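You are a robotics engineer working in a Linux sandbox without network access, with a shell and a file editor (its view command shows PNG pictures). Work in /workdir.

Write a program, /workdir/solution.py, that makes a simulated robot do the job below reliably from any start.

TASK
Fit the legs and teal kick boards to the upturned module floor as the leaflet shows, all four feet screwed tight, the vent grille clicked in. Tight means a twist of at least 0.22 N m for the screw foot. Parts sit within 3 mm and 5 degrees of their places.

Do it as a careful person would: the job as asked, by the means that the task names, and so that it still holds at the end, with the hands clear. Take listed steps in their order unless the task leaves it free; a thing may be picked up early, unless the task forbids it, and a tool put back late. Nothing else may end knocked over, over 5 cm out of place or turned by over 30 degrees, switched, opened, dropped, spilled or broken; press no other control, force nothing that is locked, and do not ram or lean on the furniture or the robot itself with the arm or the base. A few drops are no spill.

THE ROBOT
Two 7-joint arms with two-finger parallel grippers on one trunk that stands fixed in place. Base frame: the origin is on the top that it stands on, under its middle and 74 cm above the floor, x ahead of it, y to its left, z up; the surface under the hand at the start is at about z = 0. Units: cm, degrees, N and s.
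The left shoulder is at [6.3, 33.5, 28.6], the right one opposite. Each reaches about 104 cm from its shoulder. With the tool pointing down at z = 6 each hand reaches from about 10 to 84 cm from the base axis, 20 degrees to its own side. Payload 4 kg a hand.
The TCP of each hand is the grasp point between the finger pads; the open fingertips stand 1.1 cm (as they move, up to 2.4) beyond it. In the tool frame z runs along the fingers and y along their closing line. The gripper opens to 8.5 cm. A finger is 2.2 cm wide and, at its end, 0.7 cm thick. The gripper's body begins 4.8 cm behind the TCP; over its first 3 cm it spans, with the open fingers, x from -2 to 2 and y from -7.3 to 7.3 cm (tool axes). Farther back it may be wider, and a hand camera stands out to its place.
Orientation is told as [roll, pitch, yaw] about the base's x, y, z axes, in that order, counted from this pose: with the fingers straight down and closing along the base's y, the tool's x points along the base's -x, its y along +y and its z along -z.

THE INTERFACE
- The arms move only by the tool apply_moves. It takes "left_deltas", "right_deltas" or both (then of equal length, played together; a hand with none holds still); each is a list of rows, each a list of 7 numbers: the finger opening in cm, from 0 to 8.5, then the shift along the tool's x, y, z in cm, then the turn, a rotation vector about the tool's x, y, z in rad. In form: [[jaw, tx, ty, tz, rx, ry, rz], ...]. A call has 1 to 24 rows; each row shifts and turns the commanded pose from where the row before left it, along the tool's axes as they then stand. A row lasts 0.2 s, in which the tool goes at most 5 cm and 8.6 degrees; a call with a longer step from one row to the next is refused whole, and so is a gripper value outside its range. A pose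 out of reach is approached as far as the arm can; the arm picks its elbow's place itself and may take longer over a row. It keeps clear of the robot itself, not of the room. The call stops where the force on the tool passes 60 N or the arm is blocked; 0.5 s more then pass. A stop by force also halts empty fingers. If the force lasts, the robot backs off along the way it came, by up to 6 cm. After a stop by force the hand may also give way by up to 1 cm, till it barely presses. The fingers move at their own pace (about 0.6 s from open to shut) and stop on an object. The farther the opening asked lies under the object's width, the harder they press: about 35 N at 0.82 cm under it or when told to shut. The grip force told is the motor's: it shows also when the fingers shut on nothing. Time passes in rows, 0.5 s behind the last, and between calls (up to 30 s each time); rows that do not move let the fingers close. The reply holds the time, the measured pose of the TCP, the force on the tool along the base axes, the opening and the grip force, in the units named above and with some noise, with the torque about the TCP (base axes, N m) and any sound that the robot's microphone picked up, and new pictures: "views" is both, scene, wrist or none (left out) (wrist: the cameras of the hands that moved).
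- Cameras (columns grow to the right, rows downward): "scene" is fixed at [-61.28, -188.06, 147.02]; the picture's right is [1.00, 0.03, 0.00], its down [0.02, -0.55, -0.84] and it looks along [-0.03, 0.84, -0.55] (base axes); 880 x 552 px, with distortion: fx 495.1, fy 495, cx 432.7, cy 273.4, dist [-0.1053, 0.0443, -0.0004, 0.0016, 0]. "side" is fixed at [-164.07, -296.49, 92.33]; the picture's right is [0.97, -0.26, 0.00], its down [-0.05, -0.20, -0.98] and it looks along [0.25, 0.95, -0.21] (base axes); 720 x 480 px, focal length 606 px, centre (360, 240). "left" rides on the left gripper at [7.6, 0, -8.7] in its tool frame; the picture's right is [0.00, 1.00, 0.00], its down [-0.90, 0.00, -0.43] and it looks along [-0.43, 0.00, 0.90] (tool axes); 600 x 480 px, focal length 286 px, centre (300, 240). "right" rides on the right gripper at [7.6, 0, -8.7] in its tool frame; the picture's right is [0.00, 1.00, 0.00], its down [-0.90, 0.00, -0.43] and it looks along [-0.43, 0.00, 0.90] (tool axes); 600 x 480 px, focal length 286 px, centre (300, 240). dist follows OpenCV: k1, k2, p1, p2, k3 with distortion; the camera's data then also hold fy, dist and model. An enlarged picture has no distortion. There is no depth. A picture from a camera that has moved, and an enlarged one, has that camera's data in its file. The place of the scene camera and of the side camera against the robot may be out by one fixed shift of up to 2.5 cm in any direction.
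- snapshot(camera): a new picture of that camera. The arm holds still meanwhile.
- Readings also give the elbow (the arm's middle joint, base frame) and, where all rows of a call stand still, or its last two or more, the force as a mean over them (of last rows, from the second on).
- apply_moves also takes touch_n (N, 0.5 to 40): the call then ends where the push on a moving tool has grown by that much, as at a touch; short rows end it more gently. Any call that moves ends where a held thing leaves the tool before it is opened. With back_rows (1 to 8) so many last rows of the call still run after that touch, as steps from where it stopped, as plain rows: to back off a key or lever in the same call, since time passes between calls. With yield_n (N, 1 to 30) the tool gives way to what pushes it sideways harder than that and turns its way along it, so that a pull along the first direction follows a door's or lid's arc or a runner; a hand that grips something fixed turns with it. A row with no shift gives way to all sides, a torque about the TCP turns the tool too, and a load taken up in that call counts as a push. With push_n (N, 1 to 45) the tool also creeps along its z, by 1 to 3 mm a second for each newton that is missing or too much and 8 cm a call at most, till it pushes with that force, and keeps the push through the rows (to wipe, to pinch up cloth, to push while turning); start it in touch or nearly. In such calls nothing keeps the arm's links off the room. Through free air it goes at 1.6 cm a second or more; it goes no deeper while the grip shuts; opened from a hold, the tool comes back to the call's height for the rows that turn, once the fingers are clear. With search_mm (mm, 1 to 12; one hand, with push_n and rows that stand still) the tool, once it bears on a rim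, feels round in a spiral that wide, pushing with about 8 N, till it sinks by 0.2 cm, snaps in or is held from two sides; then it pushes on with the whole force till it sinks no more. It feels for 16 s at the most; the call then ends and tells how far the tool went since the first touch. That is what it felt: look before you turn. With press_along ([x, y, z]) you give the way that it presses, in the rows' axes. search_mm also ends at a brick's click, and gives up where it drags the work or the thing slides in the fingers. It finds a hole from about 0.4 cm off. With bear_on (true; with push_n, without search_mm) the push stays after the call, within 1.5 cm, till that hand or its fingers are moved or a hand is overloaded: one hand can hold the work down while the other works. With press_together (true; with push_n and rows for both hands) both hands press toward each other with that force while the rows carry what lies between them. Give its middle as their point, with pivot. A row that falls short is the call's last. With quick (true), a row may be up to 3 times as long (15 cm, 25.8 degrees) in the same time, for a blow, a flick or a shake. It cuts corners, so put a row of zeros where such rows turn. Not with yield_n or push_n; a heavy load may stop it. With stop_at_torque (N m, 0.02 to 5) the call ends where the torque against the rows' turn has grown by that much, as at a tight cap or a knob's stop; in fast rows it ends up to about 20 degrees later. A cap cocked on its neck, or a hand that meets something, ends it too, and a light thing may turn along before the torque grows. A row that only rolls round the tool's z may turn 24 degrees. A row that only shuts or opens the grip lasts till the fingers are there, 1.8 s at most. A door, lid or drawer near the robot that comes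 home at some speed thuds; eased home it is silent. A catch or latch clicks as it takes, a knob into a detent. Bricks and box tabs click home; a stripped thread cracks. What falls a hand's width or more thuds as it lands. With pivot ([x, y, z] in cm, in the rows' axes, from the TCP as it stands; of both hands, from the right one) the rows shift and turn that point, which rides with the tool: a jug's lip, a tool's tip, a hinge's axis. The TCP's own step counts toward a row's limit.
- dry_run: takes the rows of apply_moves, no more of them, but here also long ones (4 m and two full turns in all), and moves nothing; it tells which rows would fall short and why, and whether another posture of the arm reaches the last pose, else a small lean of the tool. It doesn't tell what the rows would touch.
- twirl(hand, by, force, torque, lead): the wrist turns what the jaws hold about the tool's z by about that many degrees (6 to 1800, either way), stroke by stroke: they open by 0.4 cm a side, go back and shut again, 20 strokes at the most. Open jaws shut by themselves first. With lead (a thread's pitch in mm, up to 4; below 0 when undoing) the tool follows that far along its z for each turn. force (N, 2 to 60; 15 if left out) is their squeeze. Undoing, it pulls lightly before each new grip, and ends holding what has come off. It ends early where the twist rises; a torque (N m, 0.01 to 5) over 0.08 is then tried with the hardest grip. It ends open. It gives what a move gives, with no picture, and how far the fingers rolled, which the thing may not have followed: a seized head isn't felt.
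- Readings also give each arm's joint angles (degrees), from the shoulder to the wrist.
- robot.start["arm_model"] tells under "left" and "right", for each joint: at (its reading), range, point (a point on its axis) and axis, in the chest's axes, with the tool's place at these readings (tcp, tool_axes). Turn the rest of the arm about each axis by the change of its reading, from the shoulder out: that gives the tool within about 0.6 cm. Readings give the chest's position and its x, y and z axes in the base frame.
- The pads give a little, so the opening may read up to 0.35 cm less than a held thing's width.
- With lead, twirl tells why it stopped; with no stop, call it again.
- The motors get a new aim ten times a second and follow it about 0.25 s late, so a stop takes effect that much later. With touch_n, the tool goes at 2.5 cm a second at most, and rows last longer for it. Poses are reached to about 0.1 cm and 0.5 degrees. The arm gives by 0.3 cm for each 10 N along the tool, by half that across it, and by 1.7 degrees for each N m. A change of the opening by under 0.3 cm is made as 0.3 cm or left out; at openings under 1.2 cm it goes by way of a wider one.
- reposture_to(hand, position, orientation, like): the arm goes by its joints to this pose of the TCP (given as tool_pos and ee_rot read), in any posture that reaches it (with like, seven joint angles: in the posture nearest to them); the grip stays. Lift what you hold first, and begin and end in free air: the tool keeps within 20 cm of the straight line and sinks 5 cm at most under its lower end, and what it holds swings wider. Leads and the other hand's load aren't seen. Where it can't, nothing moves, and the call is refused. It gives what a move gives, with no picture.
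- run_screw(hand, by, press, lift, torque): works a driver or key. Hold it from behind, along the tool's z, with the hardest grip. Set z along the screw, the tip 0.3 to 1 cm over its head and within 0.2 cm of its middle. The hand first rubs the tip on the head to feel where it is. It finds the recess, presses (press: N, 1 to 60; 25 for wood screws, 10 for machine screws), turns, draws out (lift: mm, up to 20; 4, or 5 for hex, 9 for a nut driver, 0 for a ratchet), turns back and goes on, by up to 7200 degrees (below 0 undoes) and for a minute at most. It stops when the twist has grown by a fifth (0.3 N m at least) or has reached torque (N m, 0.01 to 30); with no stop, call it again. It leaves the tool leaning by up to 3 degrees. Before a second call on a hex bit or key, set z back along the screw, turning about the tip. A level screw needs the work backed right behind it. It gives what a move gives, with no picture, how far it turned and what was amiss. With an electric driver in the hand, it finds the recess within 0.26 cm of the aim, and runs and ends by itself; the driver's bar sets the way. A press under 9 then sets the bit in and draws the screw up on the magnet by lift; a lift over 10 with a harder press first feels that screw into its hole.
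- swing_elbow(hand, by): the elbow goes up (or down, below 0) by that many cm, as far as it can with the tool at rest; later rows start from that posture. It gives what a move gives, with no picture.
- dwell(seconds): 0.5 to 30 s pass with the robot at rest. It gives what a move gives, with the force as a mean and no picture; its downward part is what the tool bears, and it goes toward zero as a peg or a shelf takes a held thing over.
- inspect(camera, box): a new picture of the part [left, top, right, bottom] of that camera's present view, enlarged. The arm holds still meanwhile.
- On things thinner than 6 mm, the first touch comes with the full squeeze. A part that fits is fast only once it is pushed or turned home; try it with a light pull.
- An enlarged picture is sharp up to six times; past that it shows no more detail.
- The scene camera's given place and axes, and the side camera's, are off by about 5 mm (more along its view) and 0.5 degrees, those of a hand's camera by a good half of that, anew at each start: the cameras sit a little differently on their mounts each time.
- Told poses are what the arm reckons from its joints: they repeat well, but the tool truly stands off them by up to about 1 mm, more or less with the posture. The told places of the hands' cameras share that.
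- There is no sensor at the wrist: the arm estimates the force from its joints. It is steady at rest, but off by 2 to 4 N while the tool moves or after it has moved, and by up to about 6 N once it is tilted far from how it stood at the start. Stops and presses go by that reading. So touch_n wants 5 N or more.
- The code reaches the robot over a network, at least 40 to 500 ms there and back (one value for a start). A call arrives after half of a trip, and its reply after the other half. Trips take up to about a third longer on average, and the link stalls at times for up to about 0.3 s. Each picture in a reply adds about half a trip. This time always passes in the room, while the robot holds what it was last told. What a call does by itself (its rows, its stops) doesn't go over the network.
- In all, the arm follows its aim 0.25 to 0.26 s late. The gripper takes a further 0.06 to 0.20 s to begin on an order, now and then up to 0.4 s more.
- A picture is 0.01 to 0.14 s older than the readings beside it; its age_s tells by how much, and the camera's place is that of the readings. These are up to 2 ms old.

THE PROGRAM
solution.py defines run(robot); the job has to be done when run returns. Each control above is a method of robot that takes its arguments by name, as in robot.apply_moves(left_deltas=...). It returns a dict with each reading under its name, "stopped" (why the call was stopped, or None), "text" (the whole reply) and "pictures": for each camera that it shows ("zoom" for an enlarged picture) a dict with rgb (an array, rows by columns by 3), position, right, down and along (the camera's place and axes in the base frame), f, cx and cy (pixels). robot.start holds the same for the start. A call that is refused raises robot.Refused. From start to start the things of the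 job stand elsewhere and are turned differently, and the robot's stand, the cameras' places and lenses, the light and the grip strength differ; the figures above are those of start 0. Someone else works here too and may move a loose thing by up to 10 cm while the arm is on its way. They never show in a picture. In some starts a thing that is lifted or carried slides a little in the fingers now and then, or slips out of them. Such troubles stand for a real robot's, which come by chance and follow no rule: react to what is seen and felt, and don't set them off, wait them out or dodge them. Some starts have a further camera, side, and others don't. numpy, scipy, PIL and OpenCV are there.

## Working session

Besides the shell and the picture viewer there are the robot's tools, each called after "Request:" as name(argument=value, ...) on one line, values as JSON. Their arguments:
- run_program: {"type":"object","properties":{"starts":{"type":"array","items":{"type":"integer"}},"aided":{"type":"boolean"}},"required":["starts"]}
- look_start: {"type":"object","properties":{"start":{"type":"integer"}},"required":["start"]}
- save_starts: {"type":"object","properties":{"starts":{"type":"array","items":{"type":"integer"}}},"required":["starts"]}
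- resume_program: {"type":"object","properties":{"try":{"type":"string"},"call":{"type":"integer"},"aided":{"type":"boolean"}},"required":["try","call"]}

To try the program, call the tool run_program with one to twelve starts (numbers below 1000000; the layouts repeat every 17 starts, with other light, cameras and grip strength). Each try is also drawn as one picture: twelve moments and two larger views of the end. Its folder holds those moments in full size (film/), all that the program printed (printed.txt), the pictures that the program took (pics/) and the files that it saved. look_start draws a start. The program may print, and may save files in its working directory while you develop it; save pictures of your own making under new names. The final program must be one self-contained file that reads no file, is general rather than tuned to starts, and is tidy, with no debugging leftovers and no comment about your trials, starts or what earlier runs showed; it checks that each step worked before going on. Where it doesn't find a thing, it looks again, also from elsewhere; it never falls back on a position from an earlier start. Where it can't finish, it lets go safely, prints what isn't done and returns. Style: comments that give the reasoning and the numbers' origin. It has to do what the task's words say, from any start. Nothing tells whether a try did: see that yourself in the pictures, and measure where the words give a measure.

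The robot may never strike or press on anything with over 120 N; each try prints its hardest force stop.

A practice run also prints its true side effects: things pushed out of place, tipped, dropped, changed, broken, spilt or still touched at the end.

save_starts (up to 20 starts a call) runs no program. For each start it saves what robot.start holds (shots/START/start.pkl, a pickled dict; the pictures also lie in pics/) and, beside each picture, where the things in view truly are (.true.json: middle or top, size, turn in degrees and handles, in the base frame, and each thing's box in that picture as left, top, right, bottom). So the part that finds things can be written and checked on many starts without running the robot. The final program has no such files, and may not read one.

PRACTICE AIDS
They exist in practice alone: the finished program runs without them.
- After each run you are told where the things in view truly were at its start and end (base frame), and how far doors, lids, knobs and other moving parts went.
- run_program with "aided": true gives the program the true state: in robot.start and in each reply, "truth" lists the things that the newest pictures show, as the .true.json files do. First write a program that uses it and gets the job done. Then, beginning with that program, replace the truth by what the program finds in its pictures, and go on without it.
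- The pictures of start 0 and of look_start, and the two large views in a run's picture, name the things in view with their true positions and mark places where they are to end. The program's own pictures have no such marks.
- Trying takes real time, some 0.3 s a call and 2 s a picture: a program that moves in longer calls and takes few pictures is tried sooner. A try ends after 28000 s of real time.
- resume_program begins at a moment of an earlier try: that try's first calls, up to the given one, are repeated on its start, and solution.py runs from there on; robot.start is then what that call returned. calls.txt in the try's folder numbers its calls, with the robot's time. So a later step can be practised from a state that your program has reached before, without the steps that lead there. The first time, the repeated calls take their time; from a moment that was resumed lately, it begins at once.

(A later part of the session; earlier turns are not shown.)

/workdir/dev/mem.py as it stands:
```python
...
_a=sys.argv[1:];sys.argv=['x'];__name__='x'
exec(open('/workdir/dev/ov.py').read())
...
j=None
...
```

```bash
cd /workdir && cat dev/hook.py dev/wu.py dev/mem.py dev/lg.sh dev/sum.sh dev/ed.py dev/st.py; ls runs | tail -20; ls runs/043_start328 | head -80
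```

```text
# ---- development hook (not part of the final program)
import pickle, time, traceback
np.set_printoptions(precision=2, suppress=True, linewidth=200)
_LOG = open('log.txt', 'a', buffering=1)
_S = dict(n=CALL0, job=None, t=0.0, truth={}, depth=0)
def log(*a): print('%d %.0fs' % (_S['n'], _S['t']), ' ' * _S['depth'], *a, file=_LOG)
_print = print
def print(*a, **k):
    if not k: log('PRINT', *a); _print('[%d]' % _S['n'], str(a[0]).replace('Trying again: ', '')[:90]) if _S.setdefault('np', []).append(1) or len(_S['np']) < (1 if DROP else 7) or 'Trying' not in a[0] else None
    else: _print(*a, **k)
def _p6(T): return np.r_[T[:3, 3], turn_of(T)]
_call = Arm.call
def _logged_call(self, method, **a):
    _S['n'] += 1
    try:
        r = _call(self, method, **a)
        if 'heard' in r['text'] and 'heard' not in r: log('KEYS', list(r))
    finally:
        r = self.readings; _S['t'] = r['time']
        for o in r.get('truth') or []: _S['truth'][o['name'], round(o['centre'][0]), round(o['centre'][1])] = o
        opt = {k: v for k, v in a.items() if not k.endswith('deltas') and k not in ('views', 'hand', 'press_along')}
        extra = [l for l in r.get('text', '').split('\n') if not l.startswith(('left', 'right', 'time', 'chest', 'truth', 'stopped', 'picture'))]
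        rows = a.get(self.name + '_deltas', [])
        if r.get('stopped') or opt or extra or VERBOSE:
            log('.', self.name[0], method[:5], len(rows), opt, self.reading('tool_pos'), 'F', self.reading('force'), 'w', self.width, (r.get('stopped') or '')[:110], ' | '.join(extra)[:260])
    return r
Arm.call = _logged_call
def _wrap(cls, name, show=None):
    f = getattr(cls, name)
    def g(self, *a, **k):
        if show is None: log(name, *[getattr(x, 'name', None) or getattr(getattr(x, 'kind', None), 'name', '') for x in a])
        _S['depth'] += 1
        t = time.process_time()
        pre = show and show(self, a, None, None)
        try: r = f(self, *a, **k)
        finally: _S['depth'] -= 1
        if show: log(name, *show(self, a, r, pre), 'cpu %.1f' % (time.process_time() - t))
        return r
    setattr(cls, name, g)
for _n in ('pick', 'pass_over', 'set_down', 'insert', 'line_up', 'tighten', 'turn_right_way_up', 'survey', 'useful_place', 'drag', 'click'): _wrap(Job, _n)
_wrap(Job, 'measure_hold', lambda s, a, r, pre: a[0].grip.hold if pre is None else ('m %.2f' % r, 'd', a[0].grip.hold[:3, :3] @ (inv(pre) @ a[0].grip.hold)[:3, :3] @ a[0].load.kind.middle * 0 + apply(a[0].grip.hold, a[0].load.kind.middle[None])[0] - apply(pre, a[0].load.kind.middle[None])[0], turn_of(a[0].grip.hold @ inv(pre)), 'at', a[0].load.middle))
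_wrap(Job, 'check_floor', lambda s, a, r, pre: s.floor.T if pre is None else ('m %.2f' % r, _p6(inv(pre) @ s.floor.T)[[0, 1, 5]]))
_wrap(Job, 'in_place', lambda s, a, r, pre: 1 if pre is None else (a[0].kind.name, r[0], r[1] and np.r_[r[1].middle - a[0].middle, gap(r[1].T, a[0].T)[1]]))
_wrap(Job, 'update', lambda s, a, r, pre: [list(s.loose)] if pre is None else ('+', [(p.kind.name, p.middle.round(1).tolist(), round(float(p.T[2, 2]), 1)) for p in s.loose if p not in pre[0]], '-', [(p.kind.name, p.middle.round(1).tolist()) for p in pre[0] if p not in s.loose]))
_wrap(Job, 'choose', lambda s, a, r, pre: 1 if pre is None else (None,) if r is None else (r[0].middle, r[1].name, 'grip', r[2].T[:3, 3], r[2].T[:3, 2], 'q', r[1].joints(r[3] @ r[2].T).round()))
_wrap(Job, 'dragging', lambda s, a, r, pre: 1 if pre is None else (None,) if r is None else (r[0].name, r[1][:3, 3], r[1][:3, 2], r[2]))
_wrap(Job, 'travel', lambda s, a, r, pre: 1 if pre is None else (a[0].name[0], a[1][:3, 3], a[0].posture().round(), a[0].reading('joint angles').round()))
_rec = recognise
def recognise(kind, spot, floor, views, screens, chance):
    t = time.process_time(); p = _rec(kind, spot, floor, views, screens, chance)
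    log('recognise', kind.name, spot.round(1), len(views), p and (p.middle.round(2), p.T[2, :3].round(2)), 'cpu %.1f' % (time.process_time() - t))
    pickle.dump(dict(kind=kind.name, spot=spot, T=p and p.T, views=_S['looks'][-len(views):]), open('r%04d.pkl' % _S['n'], 'wb'))
    return p
_like = likeness
def likeness(part, views, screens, *a):
    T = part.T; s = _like(part, views, screens, *a)
    if _S['job'] and part in _S['job'].loose: log('confirm %.2f' % s, part.middle - Part(part.kind, T).middle)
    return s
_KINDS = {k.name: k for k in (*KIT, FLOOR, LEAFLET)}
def _state(j):
    P = lambda p: p and (p.kind.name, p.T)
    return dict(floor=P(j.floor), leaflet=P(j.leaflet), loose=[P(p) for p in j.loose], fitted=[P(p) for p in j.fitted],
                arms=[(a.mount, a.warmth, a.jaw, P(a.load), a.grip and (a.grip.T, a.grip.width)) for a in j.arms],
                readings={k: v for k, v in j.left.readings.items() if k not in ('pictures', 'truth')})
def _restore(j, d):
    P = lambda p: p and Part(_KINDS[p[0]], p[1])
    j.floor, j.leaflet, j.loose, j.fitted = P(d['floor']), P(d['leaflet']), [P(p) for p in d['loose']], [P(p) for p in d['fitted']]
    for a, (m, w, jaw, load, grip) in zip(j.arms, d['arms']): a.mount, a.warmth, a.jaw, a.load, a.grip = m, w, jaw, P(load), grip and Grip(*grip)
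_look = Job.look
def _saved_look(self, arm):
    _S['job'] = self
    v = _look(self, arm); _S.setdefault('looks', []).append(_S['n'])
    pic = arm.readings['pictures'][arm.name]
    pickle.dump(dict(state=_state(self), hand=arm.name, pic={**pic, 'rgb': cv2.imencode('.jpg', np.asarray(pic['rgb']), [1, 95])[1]}, truth=arm.readings.get('truth')), open('v%04d.pkl' % _S['n'], 'wb'))
    return v
Job.look = _saved_look
_fit_part = Job.fit_part
def _checkpointed(self, kind):
    pickle.dump(_state(self), open('s%04d.pkl' % _S['n'], 'wb')); log('=== fit_part', kind.name)
    if STOP_AT is not None and len(self.fitted) >= STOP_AT: raise SystemExit
    return _fit_part(self, kind)
Job.fit_part = _checkpointed
_travel = Job.travel
def _dropping(self, arm, goal):
    rng = _S.setdefault('rng', np.random.default_rng(abs(int(1e4 * self.floor.T[0, 3])) + SEED)) if self.floor else None
    key = len(self.fitted)
    if arm.load and DROP and key not in _S.setdefault('dropped', set()):
        _S['dropped'].add(key)
        path = self.route(arm, goal) if rng.random() < DROP and (not KINDS or arm.load.kind.name[:2] in KINDS) else None
        if path is not None:
            k = rng.integers(0, max(1, len(path) - 1)); lo = max(0, k - 12)
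            if lo: arm.follow(path[:lo])
            poses = np.concatenate([arm.T[None], path[lo:k + 3]])
            rows = [[0.0 if i < k - lo else arm.grip.width + 1.2, *D[:3, 3].tolist(), *np.radians(turn_of(D)).tolist()] for i, D in enumerate(inv(poses[:-1]) @ poses[1:])]
            log('INJECTED DROP', arm.load.kind.name, (path[k] @ arm.grip.hold)[:3, 3])
            arm.call('apply_moves', **{arm.name + '_deltas': rows + [[rows[-1][0]] + [0] * 6]})
            arm.set_jaw(0.0); arm.set_jaw(0.0)
    return _travel(self, arm, goal)
Job.travel = _dropping
_t = Job.turn_right_way_up
def _wrong(s, g):
    _t(s, g)
    if WRONG and not _S.get('w') and np.random.default_rng(abs(int(1e4 * s.floor.T[0, 3]))).random() < WRONG:
        g.T = g.T @ GRILLE_FLIP; log('PRINT', 'WRONGWAY')
    _S['w'] = 1
Job.turn_right_way_up = _wrong
_run = run
def run(robot):
    try:
        if STATE:
            d = pickle.loads(STATE); d = d.get('state', d)
            robot.start = {**d['readings'], **robot.start, 'arm_model': d['readings']['arm_model'], 'chest position': d['readings']['chest position']}
            Job.survey = lambda self: _restore(self, d)
            skip = [len(d['fitted'])]
            def fit_part(self, kind):
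                if skip[0]: skip[0] -= 1
                else: _checkpointed(self, kind)
            Job.fit_part = fit_part
        _run(robot)
        log('END')
    except SystemExit: pass
    except Exception:
        log(traceback.format_exc()); _print('[%d]' % _S['n'], traceback.format_exc()[-120:])
import sys,re
_a=sys.argv[1:];sys.argv=['x'];__name__='x'
exec(open('/workdir/dev/ov.py').read())
ims=[]
for f in sorted(sum((glob.glob('/workdir/runs/%s*/log.txt'%r) for r in _a),[])):
    run=f.split('/')[-2];L=open(f).read().split('\n')
    for i,l in enumerate(L):
        if ' turn_right_way_up' in l:
            ns=[int(x.split()[0]) for x in L[i+1:i+12] if ' confirm' in x][:2];out=[]
            for side,n in zip((1,-1),ns):
                j,a,view=lv(run,n);grille=[p for p in j.loose if p.kind is GRILLE][0];likeness(grille,[view],j.screens(grille))
                up, z = np.sign(grille.T[2, 1]), 1.95 + 1.95 * side
                face, bench = (np.median(lookup(view.warm, view.pixels(apply(grille.T, grid(steps(4, 0.3), *strip)))))
                           for strip in ((up * np.linspace(-0.45, 0.3, 4), [z]), ([-0.9 * up], z + side * np.linspace(0.3, 0.7, 3))))
                out.append(bench-face)
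                c=view.pixels(apply(grille.T,np.array([[0,0,z]])))[0].astype(int)
                P=apply(grille.T,np.array([(-6,1.4*up,z),(6,1.4*up,z),(6,-1.4*up,z),(-6,-1.4*up,z)]));px=view.pixels(P)
                if px[0,0]>px[1,0]: px=px[[1,0,3,2]]
                im=cv2.warpPerspective(view.rgb,cv2.getPerspectiveTransform(np.float32(px),np.float32([(0,0),(470,0),(470,110),(0,110)])),(470,110),flags=cv2.INTER_CUBIC)
                cv2.putText(im,'%s %d %.2f'%(run[:3]+run[9:],n,bench-face),(3,13),0,.45,(255,255,0),1);ims.append(im)
            print(run,np.round(out,2),'WRONG' if any('WRONGWAY' in x for x in L[i:i+12]) else '')
sheet(ims,4)
import sys,resource
_a=sys.argv[1:];sys.argv=['x'];__name__='x'
exec(open('/workdir/dev/ov.py').read())
rss('loaded')
run=_a[0];ns=sorted(int(f[-8:-4]) for f in glob.glob('runs/%s/v*.pkl'%run))[:14];V=[]
j=None
for n in ns:
    j2,a,v=lv(run,n);j=j or j2;v.arm=getattr(j,a.name);del v.rgb;V.append(v)
rss('views');j.floor=find_floor(V[:2]);rss('floor')
fit([j.floor], [view for view in V if view.eye[2] < 33], (1, 1, 0, 0, 0, 3));rss('fit')
print(fit([j.floor], V, (1, 1, 0, 0, 0, 1), calibrate=True));rss('cal')
j.leaflet=find_leaflet(j.floor,V);rss('leaflet');j.update(V,sure=True);rss('update');print(j.missing(),j.leaflet.T[:3,3],j.floor.T[:3,3])
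p=j.choose([p for p in j.loose if p.kind is LEG],(j.seating,j.passing));rss('choose')
g=[p for p in j.loose if p.kind is LONG][0];j.loose.remove(g);near=sorted(V,key=lambda v:norm(v.eye-g.middle))[:3];recognise(LONG,g.middle,j.floor,near,j.screens(),j.chance);rss('recognise')
j.loose.append(g);j.passing(j.left,g,GRIPS[LONG][-25]);rss('passing');j.dragging([g]);rss('drag')
#!/bin/bash
# lg.sh run from to [grep -v pattern]
awk -v a=$2 -v b=$3 '$1>=a && $1<=b' /workdir/runs/$1/log.txt | grep -v "update + \[\] - \[\]\|line_up\| insert\|  pick ${4:+\|$4}" | sed 's/ cpu [0-9.]*//; s/  */ /g; s/\[ /[/g; s/ \]/]/g; s/apply //; s/check_//; s/measure_//' | cut -c1-${W:-200}
#!/bin/bash
# one line per part: sum.sh run...
python - "$@" <<'P'
import sys,re,glob
for run in sys.argv[1:]:
  for f in sorted(glob.glob('/workdir/runs/%s*/log.txt'%run)):
    print('==',f.split('/')[-2]);cur=[]
    def flush():
        out=[]
        for c in cur:
            if out and out[-1][0]==c: out[-1][1]+=1
            else: out.append([c,1])
        s=' '.join(c+('*%d'%n if n>1 else '') for c,n in out)
        if len(cur)>3: print(s[:330])
    for l in open(f):
        w=l.split()
        if len(w)<3: continue
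        if w[2]=='===': flush();cur=['%s %s:'%(w[0],w[4])]
        elif w[2]=='INJECTED': cur.append('DROP')
        elif w[2]=='recognise': cur.append('R?' if ' None ' in l else 'R@'+w[0])
        elif w[2]=='choose' and w[3]!='None' and l.split('s ',1)[1].index('choose')<4: cur.append('pick')
        elif w[2] in('pass_over','set_down','insert'): cur.append(w[2][:3])
        elif w[2]=='PRINT' and 'Done' not in l: cur.append('['+re.sub(r'Trying again: |the |leg |short board |long board |foot |grille |\.','',' '.join(w[3:]))[:22]+']')
    flush()
P
def sub(f,a,b):
    s=open(f).read();assert s.count(a)==1,(f,a,s.count(a));open(f,'w').write(s.replace(a,b))
def between(f,a,b,new):
    s=open(f).read();i=s.index(a);k=s.index(b,i) if b else len(s);open(f,'w').write(s[:i]+new+s[k:])
exec(open('/workdir/dev/load.py').read())
_KINDS = {k.name: k for k in (*KIT, FLOOR, LEAFLET)}
def ls(run,n):
    f=sorted(glob.glob('/workdir/runs/%s/[sv]%04d.pkl'%(run,n)))[0];d=pickle.load(open(f,'rb'));d=d.get('state',d)
    j=Job(types.SimpleNamespace(start=d['readings']));P=lambda p: p and Part(_KINDS[p[0]], p[1])
    j.floor, j.leaflet, j.loose, j.fitted = P(d['floor']), P(d['leaflet']), [P(p) for p in d['loose']], [P(p) for p in d['fitted']]
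    for a, (m, w, jaw, load, grip) in zip(j.arms, d['arms']): a.mount, a.warmth, a.jaw, a.load, a.grip = m, w, jaw, P(load), grip and Grip(*grip)
    return j
def put(arm,T,w=None):
    q=arm.joints(T);r=arm.readings;n=arm.name
    r[n+'_tool_pos']=T[:3,3].tolist();r[n+'_ee_rot']=Rotation.from_matrix((T@inv(DOWN))[:3,:3]).as_euler('xyz',degrees=True).tolist()
    r[n+'_elbow']=arm.frames(q)[0][:3,3].tolist();a=list(r[n+'_joint angles']);a[6]=q[5]*arm.roll_sign;r[n+'_joint angles']=a
    if w is not None: r[n+'_grip_width']=w;arm.jaw=w
035_start311
036_start306
037_start306
038_start306
039_start306
040_start306
041_start306
042_start306
043_start320
043_start321
043_start322
043_start323
043_start324
043_start325
043_start326
043_start327
043_start328
043_start329
043_start330
043_start331
calls.txt
film
film.png
log.txt
pics
printed.txt
r0061.pkl
r0102.pkl
r0142.pkl
r0247.pkl
r0282.pkl
r0429.pkl
s0039.pkl
s0083.pkl
s0123.pkl
s0166.pkl
s0203.pkl
s0226.pkl
s0270.pkl
s0306.pkl
s0341.pkl
s0374.pkl
s0407.pkl
s0464.pkl
solution.py
v0007.pkl
v0010.pkl
v0014.pkl
v0016.pkl
v0018.pkl
v0020.pkl
v0022.pkl
v0024.pkl
v0027.pkl
v0029.pkl
v0031.pkl
v0034.pkl
v0037.pkl
v0039.pkl
v0043.pkl
v0048.pkl
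v0052.pkl
v0054.pkl
v0056.pkl
v0058.pkl
v0061.pkl
v0064.pkl
v0069.pkl
v0071.pkl
v0075.pkl
v0080.pkl
v0083.pkl
v0086.pkl
v0091.pkl
v0095.pkl
v0097.pkl
v0099.pkl
v0102.pkl
v0105.pkl
v0110.pkl
v0112.pkl
v0114.pkl
v0120.pkl
v0123.pkl
v0126.pkl
v0131.pkl
v0135.pkl
v0137.pkl
v0139.pkl
v0142.pkl
v0147.pkl
v0152.pkl
v0155.pkl
v0158.pkl
v0163.pkl
v0166.pkl
v0170.pkl
v0175.pkl
v0179.pkl
v0180.pkl
```

```bash
cd /workdir && W=190 dev/lg.sh 043_start328 464 600 | head -50; W=190 dev/lg.sh 035_start306 402 600 | head -5; for r in runs/04[0-3]*; do echo $r $(grep -c "snap\|click'" $r/log.txt) $(grep "snap" $r/log.txt | head -3| cut -c1-170); done | head -30
```

```text
464 1704s floor m 0.71 [0.1 0.04 0.23]
464 1704s in_place foot True [0.01 0.03 0.08 1.49]
464 1704s === fit_part grille
464 1704s turn_right_way_up grille
465 1708s travel l [28. 42.91 32.] [24. -9. 112. 0. 77. 78.] [-38. -9. -11. 112. -2. 77. 81.]
467 1717s travel r [1.59 -17.7 12.49] [120. 10. 141. -11. 42. -20.] [80. 16. -48. 140. 24. 46. 2.]
468 1718s confirm 0.91 [0.09 -0.01 -0.]
468 1718s PRINT WRONGWAY
468 1718s choose [6.07 -20.34 0.9] right grip [-4.77 1.86 1.95] [0.5 -0.87 0.] q [71. 40. 131. 9. 38. 3.]
471 1728s travel r [10.01 -13.64 7.96] [70. 33. 125. 7. 52. 5.] [49. 37. -28. 124. 10. 52. -25.]
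472 1729s confirm 0.88 [-0.04 -0.15 -0.]
474 1733s . r 9 {'touch_n': 10.0} [8.52 -16.37 2.78] F [-0.6 0.6 0.4] w 5.91 
477 1736s hold m 0.75 d [-0.08 0.04 0.01] [0.05 -0. -0.12] at [6.05 -20.52 8.96]
477 1736s pass_over right 
478 1742s travel r [43.29 -12.47 24.73] [-10. 28. 117. 65. 71. -53.] [-30. 31. -28. 116. -57. 59. 46.]
480 1746s travel l [39.31 -4.84 29.14] [-34. 16. 98. -32. 53. 13.] [6. 20. -37. 97. -15. 48. -1.]
482 1748s hold m 0.74 d [0.07 -0.02 0.02] [0.19 0.68 -0.26] at [40.1 -9.04 22.7]
484 1752s . l 9 {'touch_n': 10.0} [39.44 -7.87 23.94] F [0.1 -0.4 1.4] w 3.8 
489 1758s hold m 0.70 d [-0.01 -0.01 -0.] [-0.37 -0.4 -0.06] at [40.13 -9.04 22.67]
490 1762s travel r [28. -53.09 32.] [-42. -1. 105. -0. 76. -48.] [-50. -0. -8. 104. -0. 76. 49.]
491 1765s travel l [23.15 -4.31 14.24] [-66. 25. 108. 1. 46. 24.] [42. 29. -33. 107. 22. 49. 4.]
492 1766s hold m 0.83 d [-0.21 0.03 0.6] [0.29 0.96 0.09] at [23.19 -4.92 11.93]
496 1769s hold m 0.85 d [0.17 -0.04 -0.13] [0.88 0. 0.23] at [23.21 -5.29 10.46]
496 1769s floor m 0.62 [0.03 0.02 0.06]
500 1774s hold m 0.88 d [0. -0. -0.01] [0.36 0. 0.04] at [23.23 -5.13 10.28]
500 1774s floor m 0.64 [0.04 0.02 -0.04]
507 1782s . l 7 {'touch_n': 14.0} [23.21 -4.2 11.22] F [0. -0.4 0.8] w 1.79 
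508 1783s . l 3 {'touch_n': 14.0} [23.27 -3.69 11.23] F [-0.3 -2.2 0.3] w 1.79 
509 1784s . l 3 {'touch_n': 14.0} [23.26 -4.19 10.68] F [-0.3 -1.6 0.5] w 1.79 
510 1785s . l 3 {'touch_n': 14.0} [23.26 -4.16 10.25] F [-0.2 -4. 2.6] w 1.79 
511 1786s . l 3 {'touch_n': 14.0} [23.21 -4.19 9.49] F [0.4 -1.9 0.9] w 1.79 
512 1788s . l 5 {'touch_n': 14.0} [23.23 -4.35 8.34] F [1. -0.9 1.1] w 1.79 
513 1789s . l 3 {'touch_n': 8.0} [23.28 -4.39 7.9] F [0.5 0. 2.9] w 1.79 
514 1790s hold m 0.90 d [0.01 -0. 0.01] [0.41 -0. 0.09] at [23.26 -5.15 5.75]
515 1792s click left grille
521 1799s . l 11 {'touch_n': 8.0} [23.26 -5.12 10.] F [0.1 -0.9 2.6] w 0.0 
522 1802s . l 13 {'touch_n': 20} [23.23 -5.14 9.99] F [0. -0.7 2.] w 0.0 stopped in row 9 (left hand): the force on the tool changed by as much as was asked; the commanded pose now li 
523 1805s . l 13 {'touch_n': 30} [23.22 -5.15 9.99] F [0.1 -1.3 3.3] w 0.0 stopped in row 13 (left hand): the force on the tool changed by as much as was asked; the commanded pose now l 
524 1808s . l 13 {'touch_n': 40} [23.25 -5.16 9.96] F [-2.2 4. 33.7] w 0.0 
528 1812s floor m 0.65 [-0.07 -0.04 0.12]
528 1812s in_place grille True [-0.03 0.04 -0.14 0.47]
529 1817s travel l [28. 42.91 32.] [24. -9. 112. 0. 77. 24.] [-20. -9. 4. 112. 1. 77. 24.]
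529 1817s PRINT Done: legs, kick boards, feet and grille are fitted.
529 1817s END
402 1644s hold m 0.86 d [-0.25 0.05 0.37] [0.09 -3.43 -0.19] at [23. -4.77 12.18]
406 1648s hold m 0.85 d [0.01 -0. -0.01] [0.03 0.12 0.04] at [23.17 -4.93 10.24]
406 1648s floor m 0.49 [0. -0.01 0.2]
410 1656s . l 19 {'touch_n': 8.0} [23.11 -4.14 10.47] F [1. -0.2 1.9] w 1.79 stopped in row 11 (left hand): the force on the tool changed by as much as was asked; the commanded pose now l 
411 1657s . l 11 {'touch_n': 8.0} [23.14 -4.11 10.27] F [-0.3 -0.5 0.5] w 1.79 stopped in row 4 (left hand): the force on the tool changed by as much as was asked; the commanded pose now li 
runs/040_start306 1 466 1802s . r apply 14 {'touch_n': 20} [23.17 -5.01 9.97] F [-1.5 -0.3 -1.6] w 0.0 stopped in row 8 (right hand): the force on the tool changed by as much as was aske
runs/041_start306 0
runs/042_start306 0
runs/043_start320 1 561 1984s . l apply 14 {'touch_n': 30} [23.21 -4.96 10.04] F [-1. 2.6 2.9] w 0.0 stopped in row 14 (left hand): the force on the tool changed by as much as was aske
runs/043_start321 0
runs/043_start322 1 534 1973s . l apply 14 {'touch_n': 30} [23.23 -5.06 9.98] F [-0.7 0. 2.7] w 0.0 stopped in row 14 (left hand): the force on the tool changed by as much as was aske
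runs/043_start323 0
runs/043_start324 1 545 1979s . r apply 14 {'touch_n': 20} [23.21 14.98 10.01] F [-0.8 -1.3 -1. ] w 0.0 stopped in row 11 (right hand): the force on the tool changed by as much as was ask
runs/043_start325 1 473 1716s . r apply 14 {'touch_n': 30} [23.22 25.05 10.02] F [ 0.4 -8.6 24.6] w 0.0 heard: snap
runs/043_start326 0
runs/043_start327 1 437 1576s . l apply 14 {'touch_n': 30} [23.2 -5. 10.02] F [0.4 0.7 1.5] w 0.0 stopped in row 14 (left hand): the force on the tool changed by as much as was asked;
runs/043_start328 0
runs/043_start329 1 667 2195s . l apply 14 {'touch_n': 30} [23.24 -5.09 9.99] F [ 2.1 -0.1 0.4] w 0.0 stopped in row 14 (left hand): the force on the tool changed by as much as was aske
runs/043_start330 1 583 2031s . r apply 14 {'touch_n': 30} [23.14 15.09 9.98] F [-2. -2.9 0.7] w 0.0 stopped in row 14 (right hand): the force on the tool changed by as much as was ask
runs/043_start331 1 520 1771s . l apply 14 {'touch_n': 30} [23.24 -9.94 10.02] F [0.5 1.1 4.1] w 0.0 stopped in row 14 (left hand): the force on the tool changed by as much as was asked;
```

```bash
cd /workdir && W=170 dev/lg.sh 043_start325 450 480 | head -30; cat runs/043_start328/printed.txt | tail -30 | cut -c1-250
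```

```text
450 1684s hold m 0.77 d [-0.01 -0.01 0.03] [-0.09 -0. 0.1] at [23.18 25.05 10.27]
450 1684s floor m 0.51 [0.02 0. -0.03]
457 1692s . r 7 {'touch_n': 14.0} [23.23 26.08 11.31] F [2.7 1.4 1.2] w 1.81 
458 1693s . r 3 {'touch_n': 14.0} [23.27 26.49 11.32] F [3.5 -1.1 -0.3] w 1.81 
459 1694s . r 3 {'touch_n': 14.0} [23.26 26. 10.64] F [2. -2.9 0.7] w 1.81 
460 1696s . r 2 {'touch_n': 14.0} [23.23 26.01 10.46] F [1.7 -6.9 4.4] w 1.81 
461 1697s . r 3 {'touch_n': 14.0} [23.23 26.01 9.61] F [2.1 -3.3 3.8] w 1.81 
462 1698s . r 5 {'touch_n': 14.0} [23.21 26.01 8.52] F [2.2 -2.3 1.3] w 1.81 
463 1700s . r 3 {'touch_n': 8.0} [23.23 26.02 8.02] F [2.7 -5.5 3.] w 1.81 
464 1700s hold m 0.83 d [0.02 0.03 0.] [0.12 0. -0.08] at [23.24 25.17 5.75]
465 1702s click right grille
471 1710s . r 10 {'touch_n': 8.0} [23.23 25.07 10.16] F [2.5 2.3 0.] w 0.0 
472 1713s . r 14 {'touch_n': 20} [23.22 25.06 10.15] F [2.2 1.7 0.1] w 0.0 stopped in row 13 (right hand): the force on the tool changed by as much as was asked; the comm
473 1716s . r 14 {'touch_n': 30} [23.22 25.05 10.02] F [0.4 -8.6 24.6] w 0.0 heard: snap
477 1720s floor m 0.63 [-0. 0.04 -0.26]
477 1720s in_place grille True [0.03 -0.04 -0.19 0.74]
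478 1724s travel r [28. -22.93 32.] [24. -9. 112. 0. 77. -18.] [24. -9. 0. 112. -0. 76. 18.]
478 1724s PRINT Done: legs, kick boards, feet and grille are fitted.
478 1724s END
[529] Done: legs, kick boards, feet and grille are fitted.
```

```bash
cd /workdir && ls runs/043_start328 | tail -22 | tr '\n' ' '; ls runs/043_start325 | tail -12 | tr '\n' ' '; cat dev/ov.py
```

```text
v0421.pkl v0424.pkl v0426.pkl v0429.pkl v0434.pkl v0439.pkl v0441.pkl v0445.pkl v0452.pkl v0464.pkl v0468.pkl v0472.pkl v0477.pkl v0481.pkl v0482.pkl v0488.pkl v0489.pkl v0492.pkl v0496.pkl v0500.pkl v0514.pkl v0528.pkl v0417.pkl v0421.pkl v0426.pkl v0430.pkl v0431.pkl v0437.pkl v0438.pkl v0442.pkl v0446.pkl v0450.pkl v0464.pkl v0477.pkl exec(open('/workdir/dev/load.py').read())
_KINDS = {k.name: k for k in (*KIT, FLOOR, LEAFLET)}
def lv(run,n):
    f=(glob.glob('/workdir/runs/%s/v%04d.pkl'%(run,n))+glob.glob('/workdir/runs/%s*/v%04d.pkl'%(run,n)))[0];v=pickle.load(open(f,'rb'));d=v['state']
    j=Job(types.SimpleNamespace(start=d['readings']));P=lambda p: p and Part(_KINDS[p[0]], p[1])
    j.floor, j.leaflet, j.loose, j.fitted = P(d['floor']), P(d['leaflet']), [P(p) for p in d['loose']], [P(p) for p in d['fitted']]
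    for a, (m, w, jaw, load, grip) in zip(j.arms, d['arms']): a.mount, a.warmth, a.jaw, a.load, a.grip = m, w, jaw, P(load), grip and Grip(*grip)
    arm=getattr(j,v['hand']);pic={**v['pic'],'rgb':cv2.imdecode(v['pic']['rgb'],1)}
    w=View(arm,pic,join(a.body() for a in j.arms)+POLE);w.rgb=pic['rgb'];w.truth=v['truth']
    return j,arm,w
def overlay(j,v,parts=None,crop=None,sc=1,gamma=1,label='',mask=True):
    im=(255*(v.rgb/255.)**gamma).astype(np.uint8);x0,y0,x1,y1=crop or (0,0,600,480)
    im=cv2.resize(im[y0:y1,x0:x1],None,fx=sc,fy=sc,interpolation=cv2.INTER_CUBIC)
    if mask:
        m=cv2.resize(v.free[y0:y1,x0:x1].astype(np.uint8),im.shape[1::-1],interpolation=cv2.INTER_NEAREST)
        cv2.drawContours(im,cv2.findContours(m,cv2.RETR_LIST,cv2.CHAIN_APPROX_NONE)[0],-1,(0,0,255),1)
    for p in (parts if parts is not None else [p for p in [j.floor]+j.parts() if p]):
        try: e=Edges(p,v,j.screens(p))
        except Exception: continue
        col=(255,0,0) if p in (j.left.load,j.right.load) else (255,255,0) if p in j.loose else (0,255,0)
        for x,y in (e.pixels-[x0,y0]+.5)*sc-.5: cv2.circle(im,(int(round(x)),int(round(y))),1 if sc>1 else 0,col,-1)
    cv2.putText(im,label,(3,13),0,.45,(255,255,0),1)
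    return im
if __name__=='__main__' and sys.argv[0].endswith('ov.py'):
    kw=dict(a.split('=') for a in sys.argv[2:] if '=' in a);ims=[]
    for n in [a for a in sys.argv[2:] if '=' not in a]:
        run=sys.argv[1]
        if ':' in n: run,n=run+n.split(':')[0],n.split(':')[1]
        j,arm,v=lv(run,int(n))
        ims.append(overlay(j,v,[] if kw.get('bare') else None,crop=eval(kw.get('crop','None')),sc=float(kw.get('sc',1)),gamma=float(kw.get('g',1)),label=run[-8:]+' '+n,mask=not kw.get('bare')))
    sheet(ims,int(kw.get('cols',2)))
```

```bash
cd /workdir && python dev/ov.py 043_start32 8:514 8:528 5:464 5:477 crop=100,60,500,380 sc=1.5 cols=2 bare=1
```

```text
(no output)
```

View /workdir/pics/m.png

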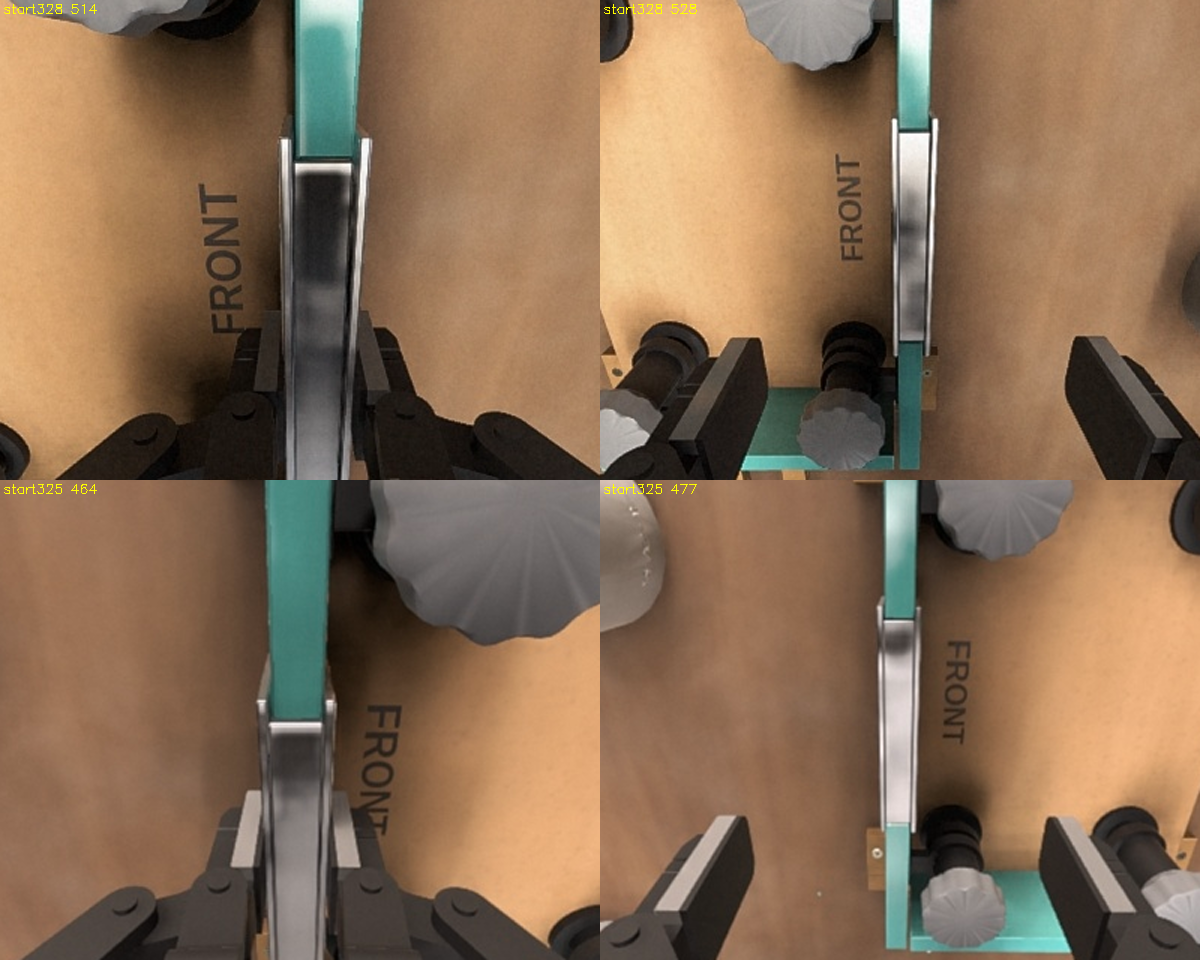

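```bash
cd /workdir && cat runs/04[0-3]*/log.txt runs/035*/log.txt | grep -o "heard: .*" | sort | uniq -c | sort -rn | head; W=150 dev/lg.sh 043_start321 165 420 "travel\|hold\|floor\|update" | grep -v "stops so far" | head -60
```

```text
     36 heard: thud
     21 heard: snap
165 360s in_place leg True [-0.02 -0.02 -0.03 0.46]
165 360s === fit_part leg
165 360s choose None
165 360s drag 
165 360s dragging right [16.97 -42.42 3.89] [0. 0.64 -0.77] [-6.93 -4. 0.]
167 368s . r swing 0 {'by': 20} [16.86 -42.47 9.95] F [-1.6 0. 0.6] w 4.56 
170 372s . r 10 {'touch_n': 8.0} [16.97 -42.28 5.24] F [-1.2 -1.9 3.3] w 0.0 stopped in row 3 (right hand): the force on the tool changed by as much a
171 376s . r 17 {'touch_n': 18.0} [10.12 -46.25 5.25] F [0.7 0.1 9.7] w 0.0 
172 378s PRINT Trying again: no hand can get at the leg.
176 387s recognise leg [16.1 -41.8 1.7] 2 (array([9.18, -45.77, 1.67]), array([0. , 0.99, -0.16]))
176 387s choose None
176 387s drag 
176 387s dragging right [10.01 -46.39 3.89] [0. 0.64 -0.77] [8. 0. 0.]
180 399s . r 10 {'touch_n': 8.0} [10.05 -46.3 5.26] F [-2.1 -1.3 2.] w 0.0 stopped in row 2 (right hand): the force on the tool changed by as much as 
181 403s . r 17 {'touch_n': 18.0} [18.08 -46.42 4.94] F [-1.5 -0.5 -0.9] w 0.0 
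182 404s PRINT Trying again: no hand can get at the leg.
186 413s recognise leg [9.2 -45.8 1.7] 2 (array([9.19, -45.78, 1.67]), array([-0. , 0.99, -0.16]))
186 413s choose None
186 413s drag 
186 413s dragging right [10.02 -46.4 3.89] [0. 0.64 -0.77] [8. 0. 0.]
190 426s . r 10 {'touch_n': 8.0} [10.02 -46.33 5.27] F [-0.5 -1.9 3.8] w 0.0 stopped in row 3 (right hand): the force on the tool changed by as much a
191 430s . r 17 {'touch_n': 18.0} [17.89 -46.31 5.23] F [-4.9 -0.3 10.6] w 0.0 
192 431s PRINT Trying again: no hand can get at the leg.
196 441s recognise leg [9.2 -45.8 1.7] 2 (array([17.16, -45.7 , 1.67]), array([-0. , 0.99, -0.16]))
196 441s choose None
196 441s drag 
196 441s dragging right [17.25 -47.63 4.31] [-0.17 0.3 -0.94] [7.73 -2.07 0.]
200 453s . r 8 {'touch_n': 8.0} [17.34 -47.66 4.73] F [-1.4 0.4 0.] w 0.0 stopped in row 5 (right hand): the force on the tool changed by as much as w
201 457s . r 17 {'touch_n': 18.0} [24.98 -49.76 4.5] F [-1.7 0.6 -0.2] w 0.0 
202 458s PRINT Trying again: no hand can get at the leg.
206 467s recognise leg [17.2 -45.7 1.7] 2 (array([17.18, -45.69, 1.67]), array([-0. , 0.99, -0.16]))
206 467s choose None
206 467s drag 
206 467s dragging right [17.27 -47.63 4.31] [-0.17 0.3 -0.94] [7.73 -2.07 0.]
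210 478s . r 8 {'touch_n': 8.0} [17.33 -47.68 4.72] F [-1.3 -0.8 0.6] w 0.0 stopped in row 5 (right hand): the force on the tool changed by as much as
211 483s . r 17 {'touch_n': 18.0} [25.01 -49.73 4.46] F [-2. 1. 0.3] w 0.0 
212 484s PRINT Trying again: no hand can get at the leg.
216 492s recognise leg [17.2 -45.7 1.7] 2 (array([17.27, -45.65, 1.67]), array([0. , 0.99, -0.16]))
216 492s choose None
216 492s drag 
216 492s dragging right [17.36 -47.58 4.31] [-0.17 0.3 -0.94] [8. 0. 0.]
220 504s . r 8 {'touch_n': 8.0} [17.43 -47.56 4.76] F [-0.3 -0.3 0.4] w 0.0 stopped in row 5 (right hand): the force on the tool changed by as much as
221 507s . r 17 {'touch_n': 18.0} [22.6 -47.62 4.81] F [0. -0.7 0.4] w 0.0 stopped in row 13 (right hand): the force on the tool passed its limit at 6
222 509s PRINT Trying again: no hand can get at the leg.
226 517s recognise leg [17.3 -45.6 1.7] 2 (array([21.42, -45.28, 1.67]), array([-0. , 0.99, -0.16]))
226 517s choose None
226 517s drag 
226 517s dragging right [22.62 -45.02 4.32] [-0.17 0.3 -0.94] [7.73 -2.07 0.]
230 529s . r 8 {'touch_n': 8.0} [22.7 -45.03 5.25] F [-1.1 0.2 1.1] w 0.0 stopped in row 3 (right hand): the force on the tool changed by as much as w
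232 535s PRINT Trying again: no hand can get at the leg.
239 552s recognise leg [21.4 -45.3 1.7] 3 (array([21.4 , -45.26, 1.67]), array([-0. , 0.99, -0.16]))
239 552s choose None
239 552s drag 
239 552s dragging right [22.61 -45. 4.31] [-0.17 0.3 -0.94] [7.73 -2.07 0.]
243 566s . r 9 {'touch_n': 8.0} [22.63 -45.1 5.24] F [-0.2 -0.6 1.6] w 0.0 stopped in row 3 (right hand): the force on the tool changed by as much as 
245 572s PRINT Trying again: no hand can get at the leg.
252 590s recognise leg [21.4 -45.3 1.7] 3 (array([21.41, -45.23, 1.67]), array([0. , 0.99, -0.16]))
252 590s choose None
252 590s drag 
252 590s dragging right [22.61 -44.97 4.31] [-0.17 0.3 -0.94] [7.73 -2.07 0.]
```

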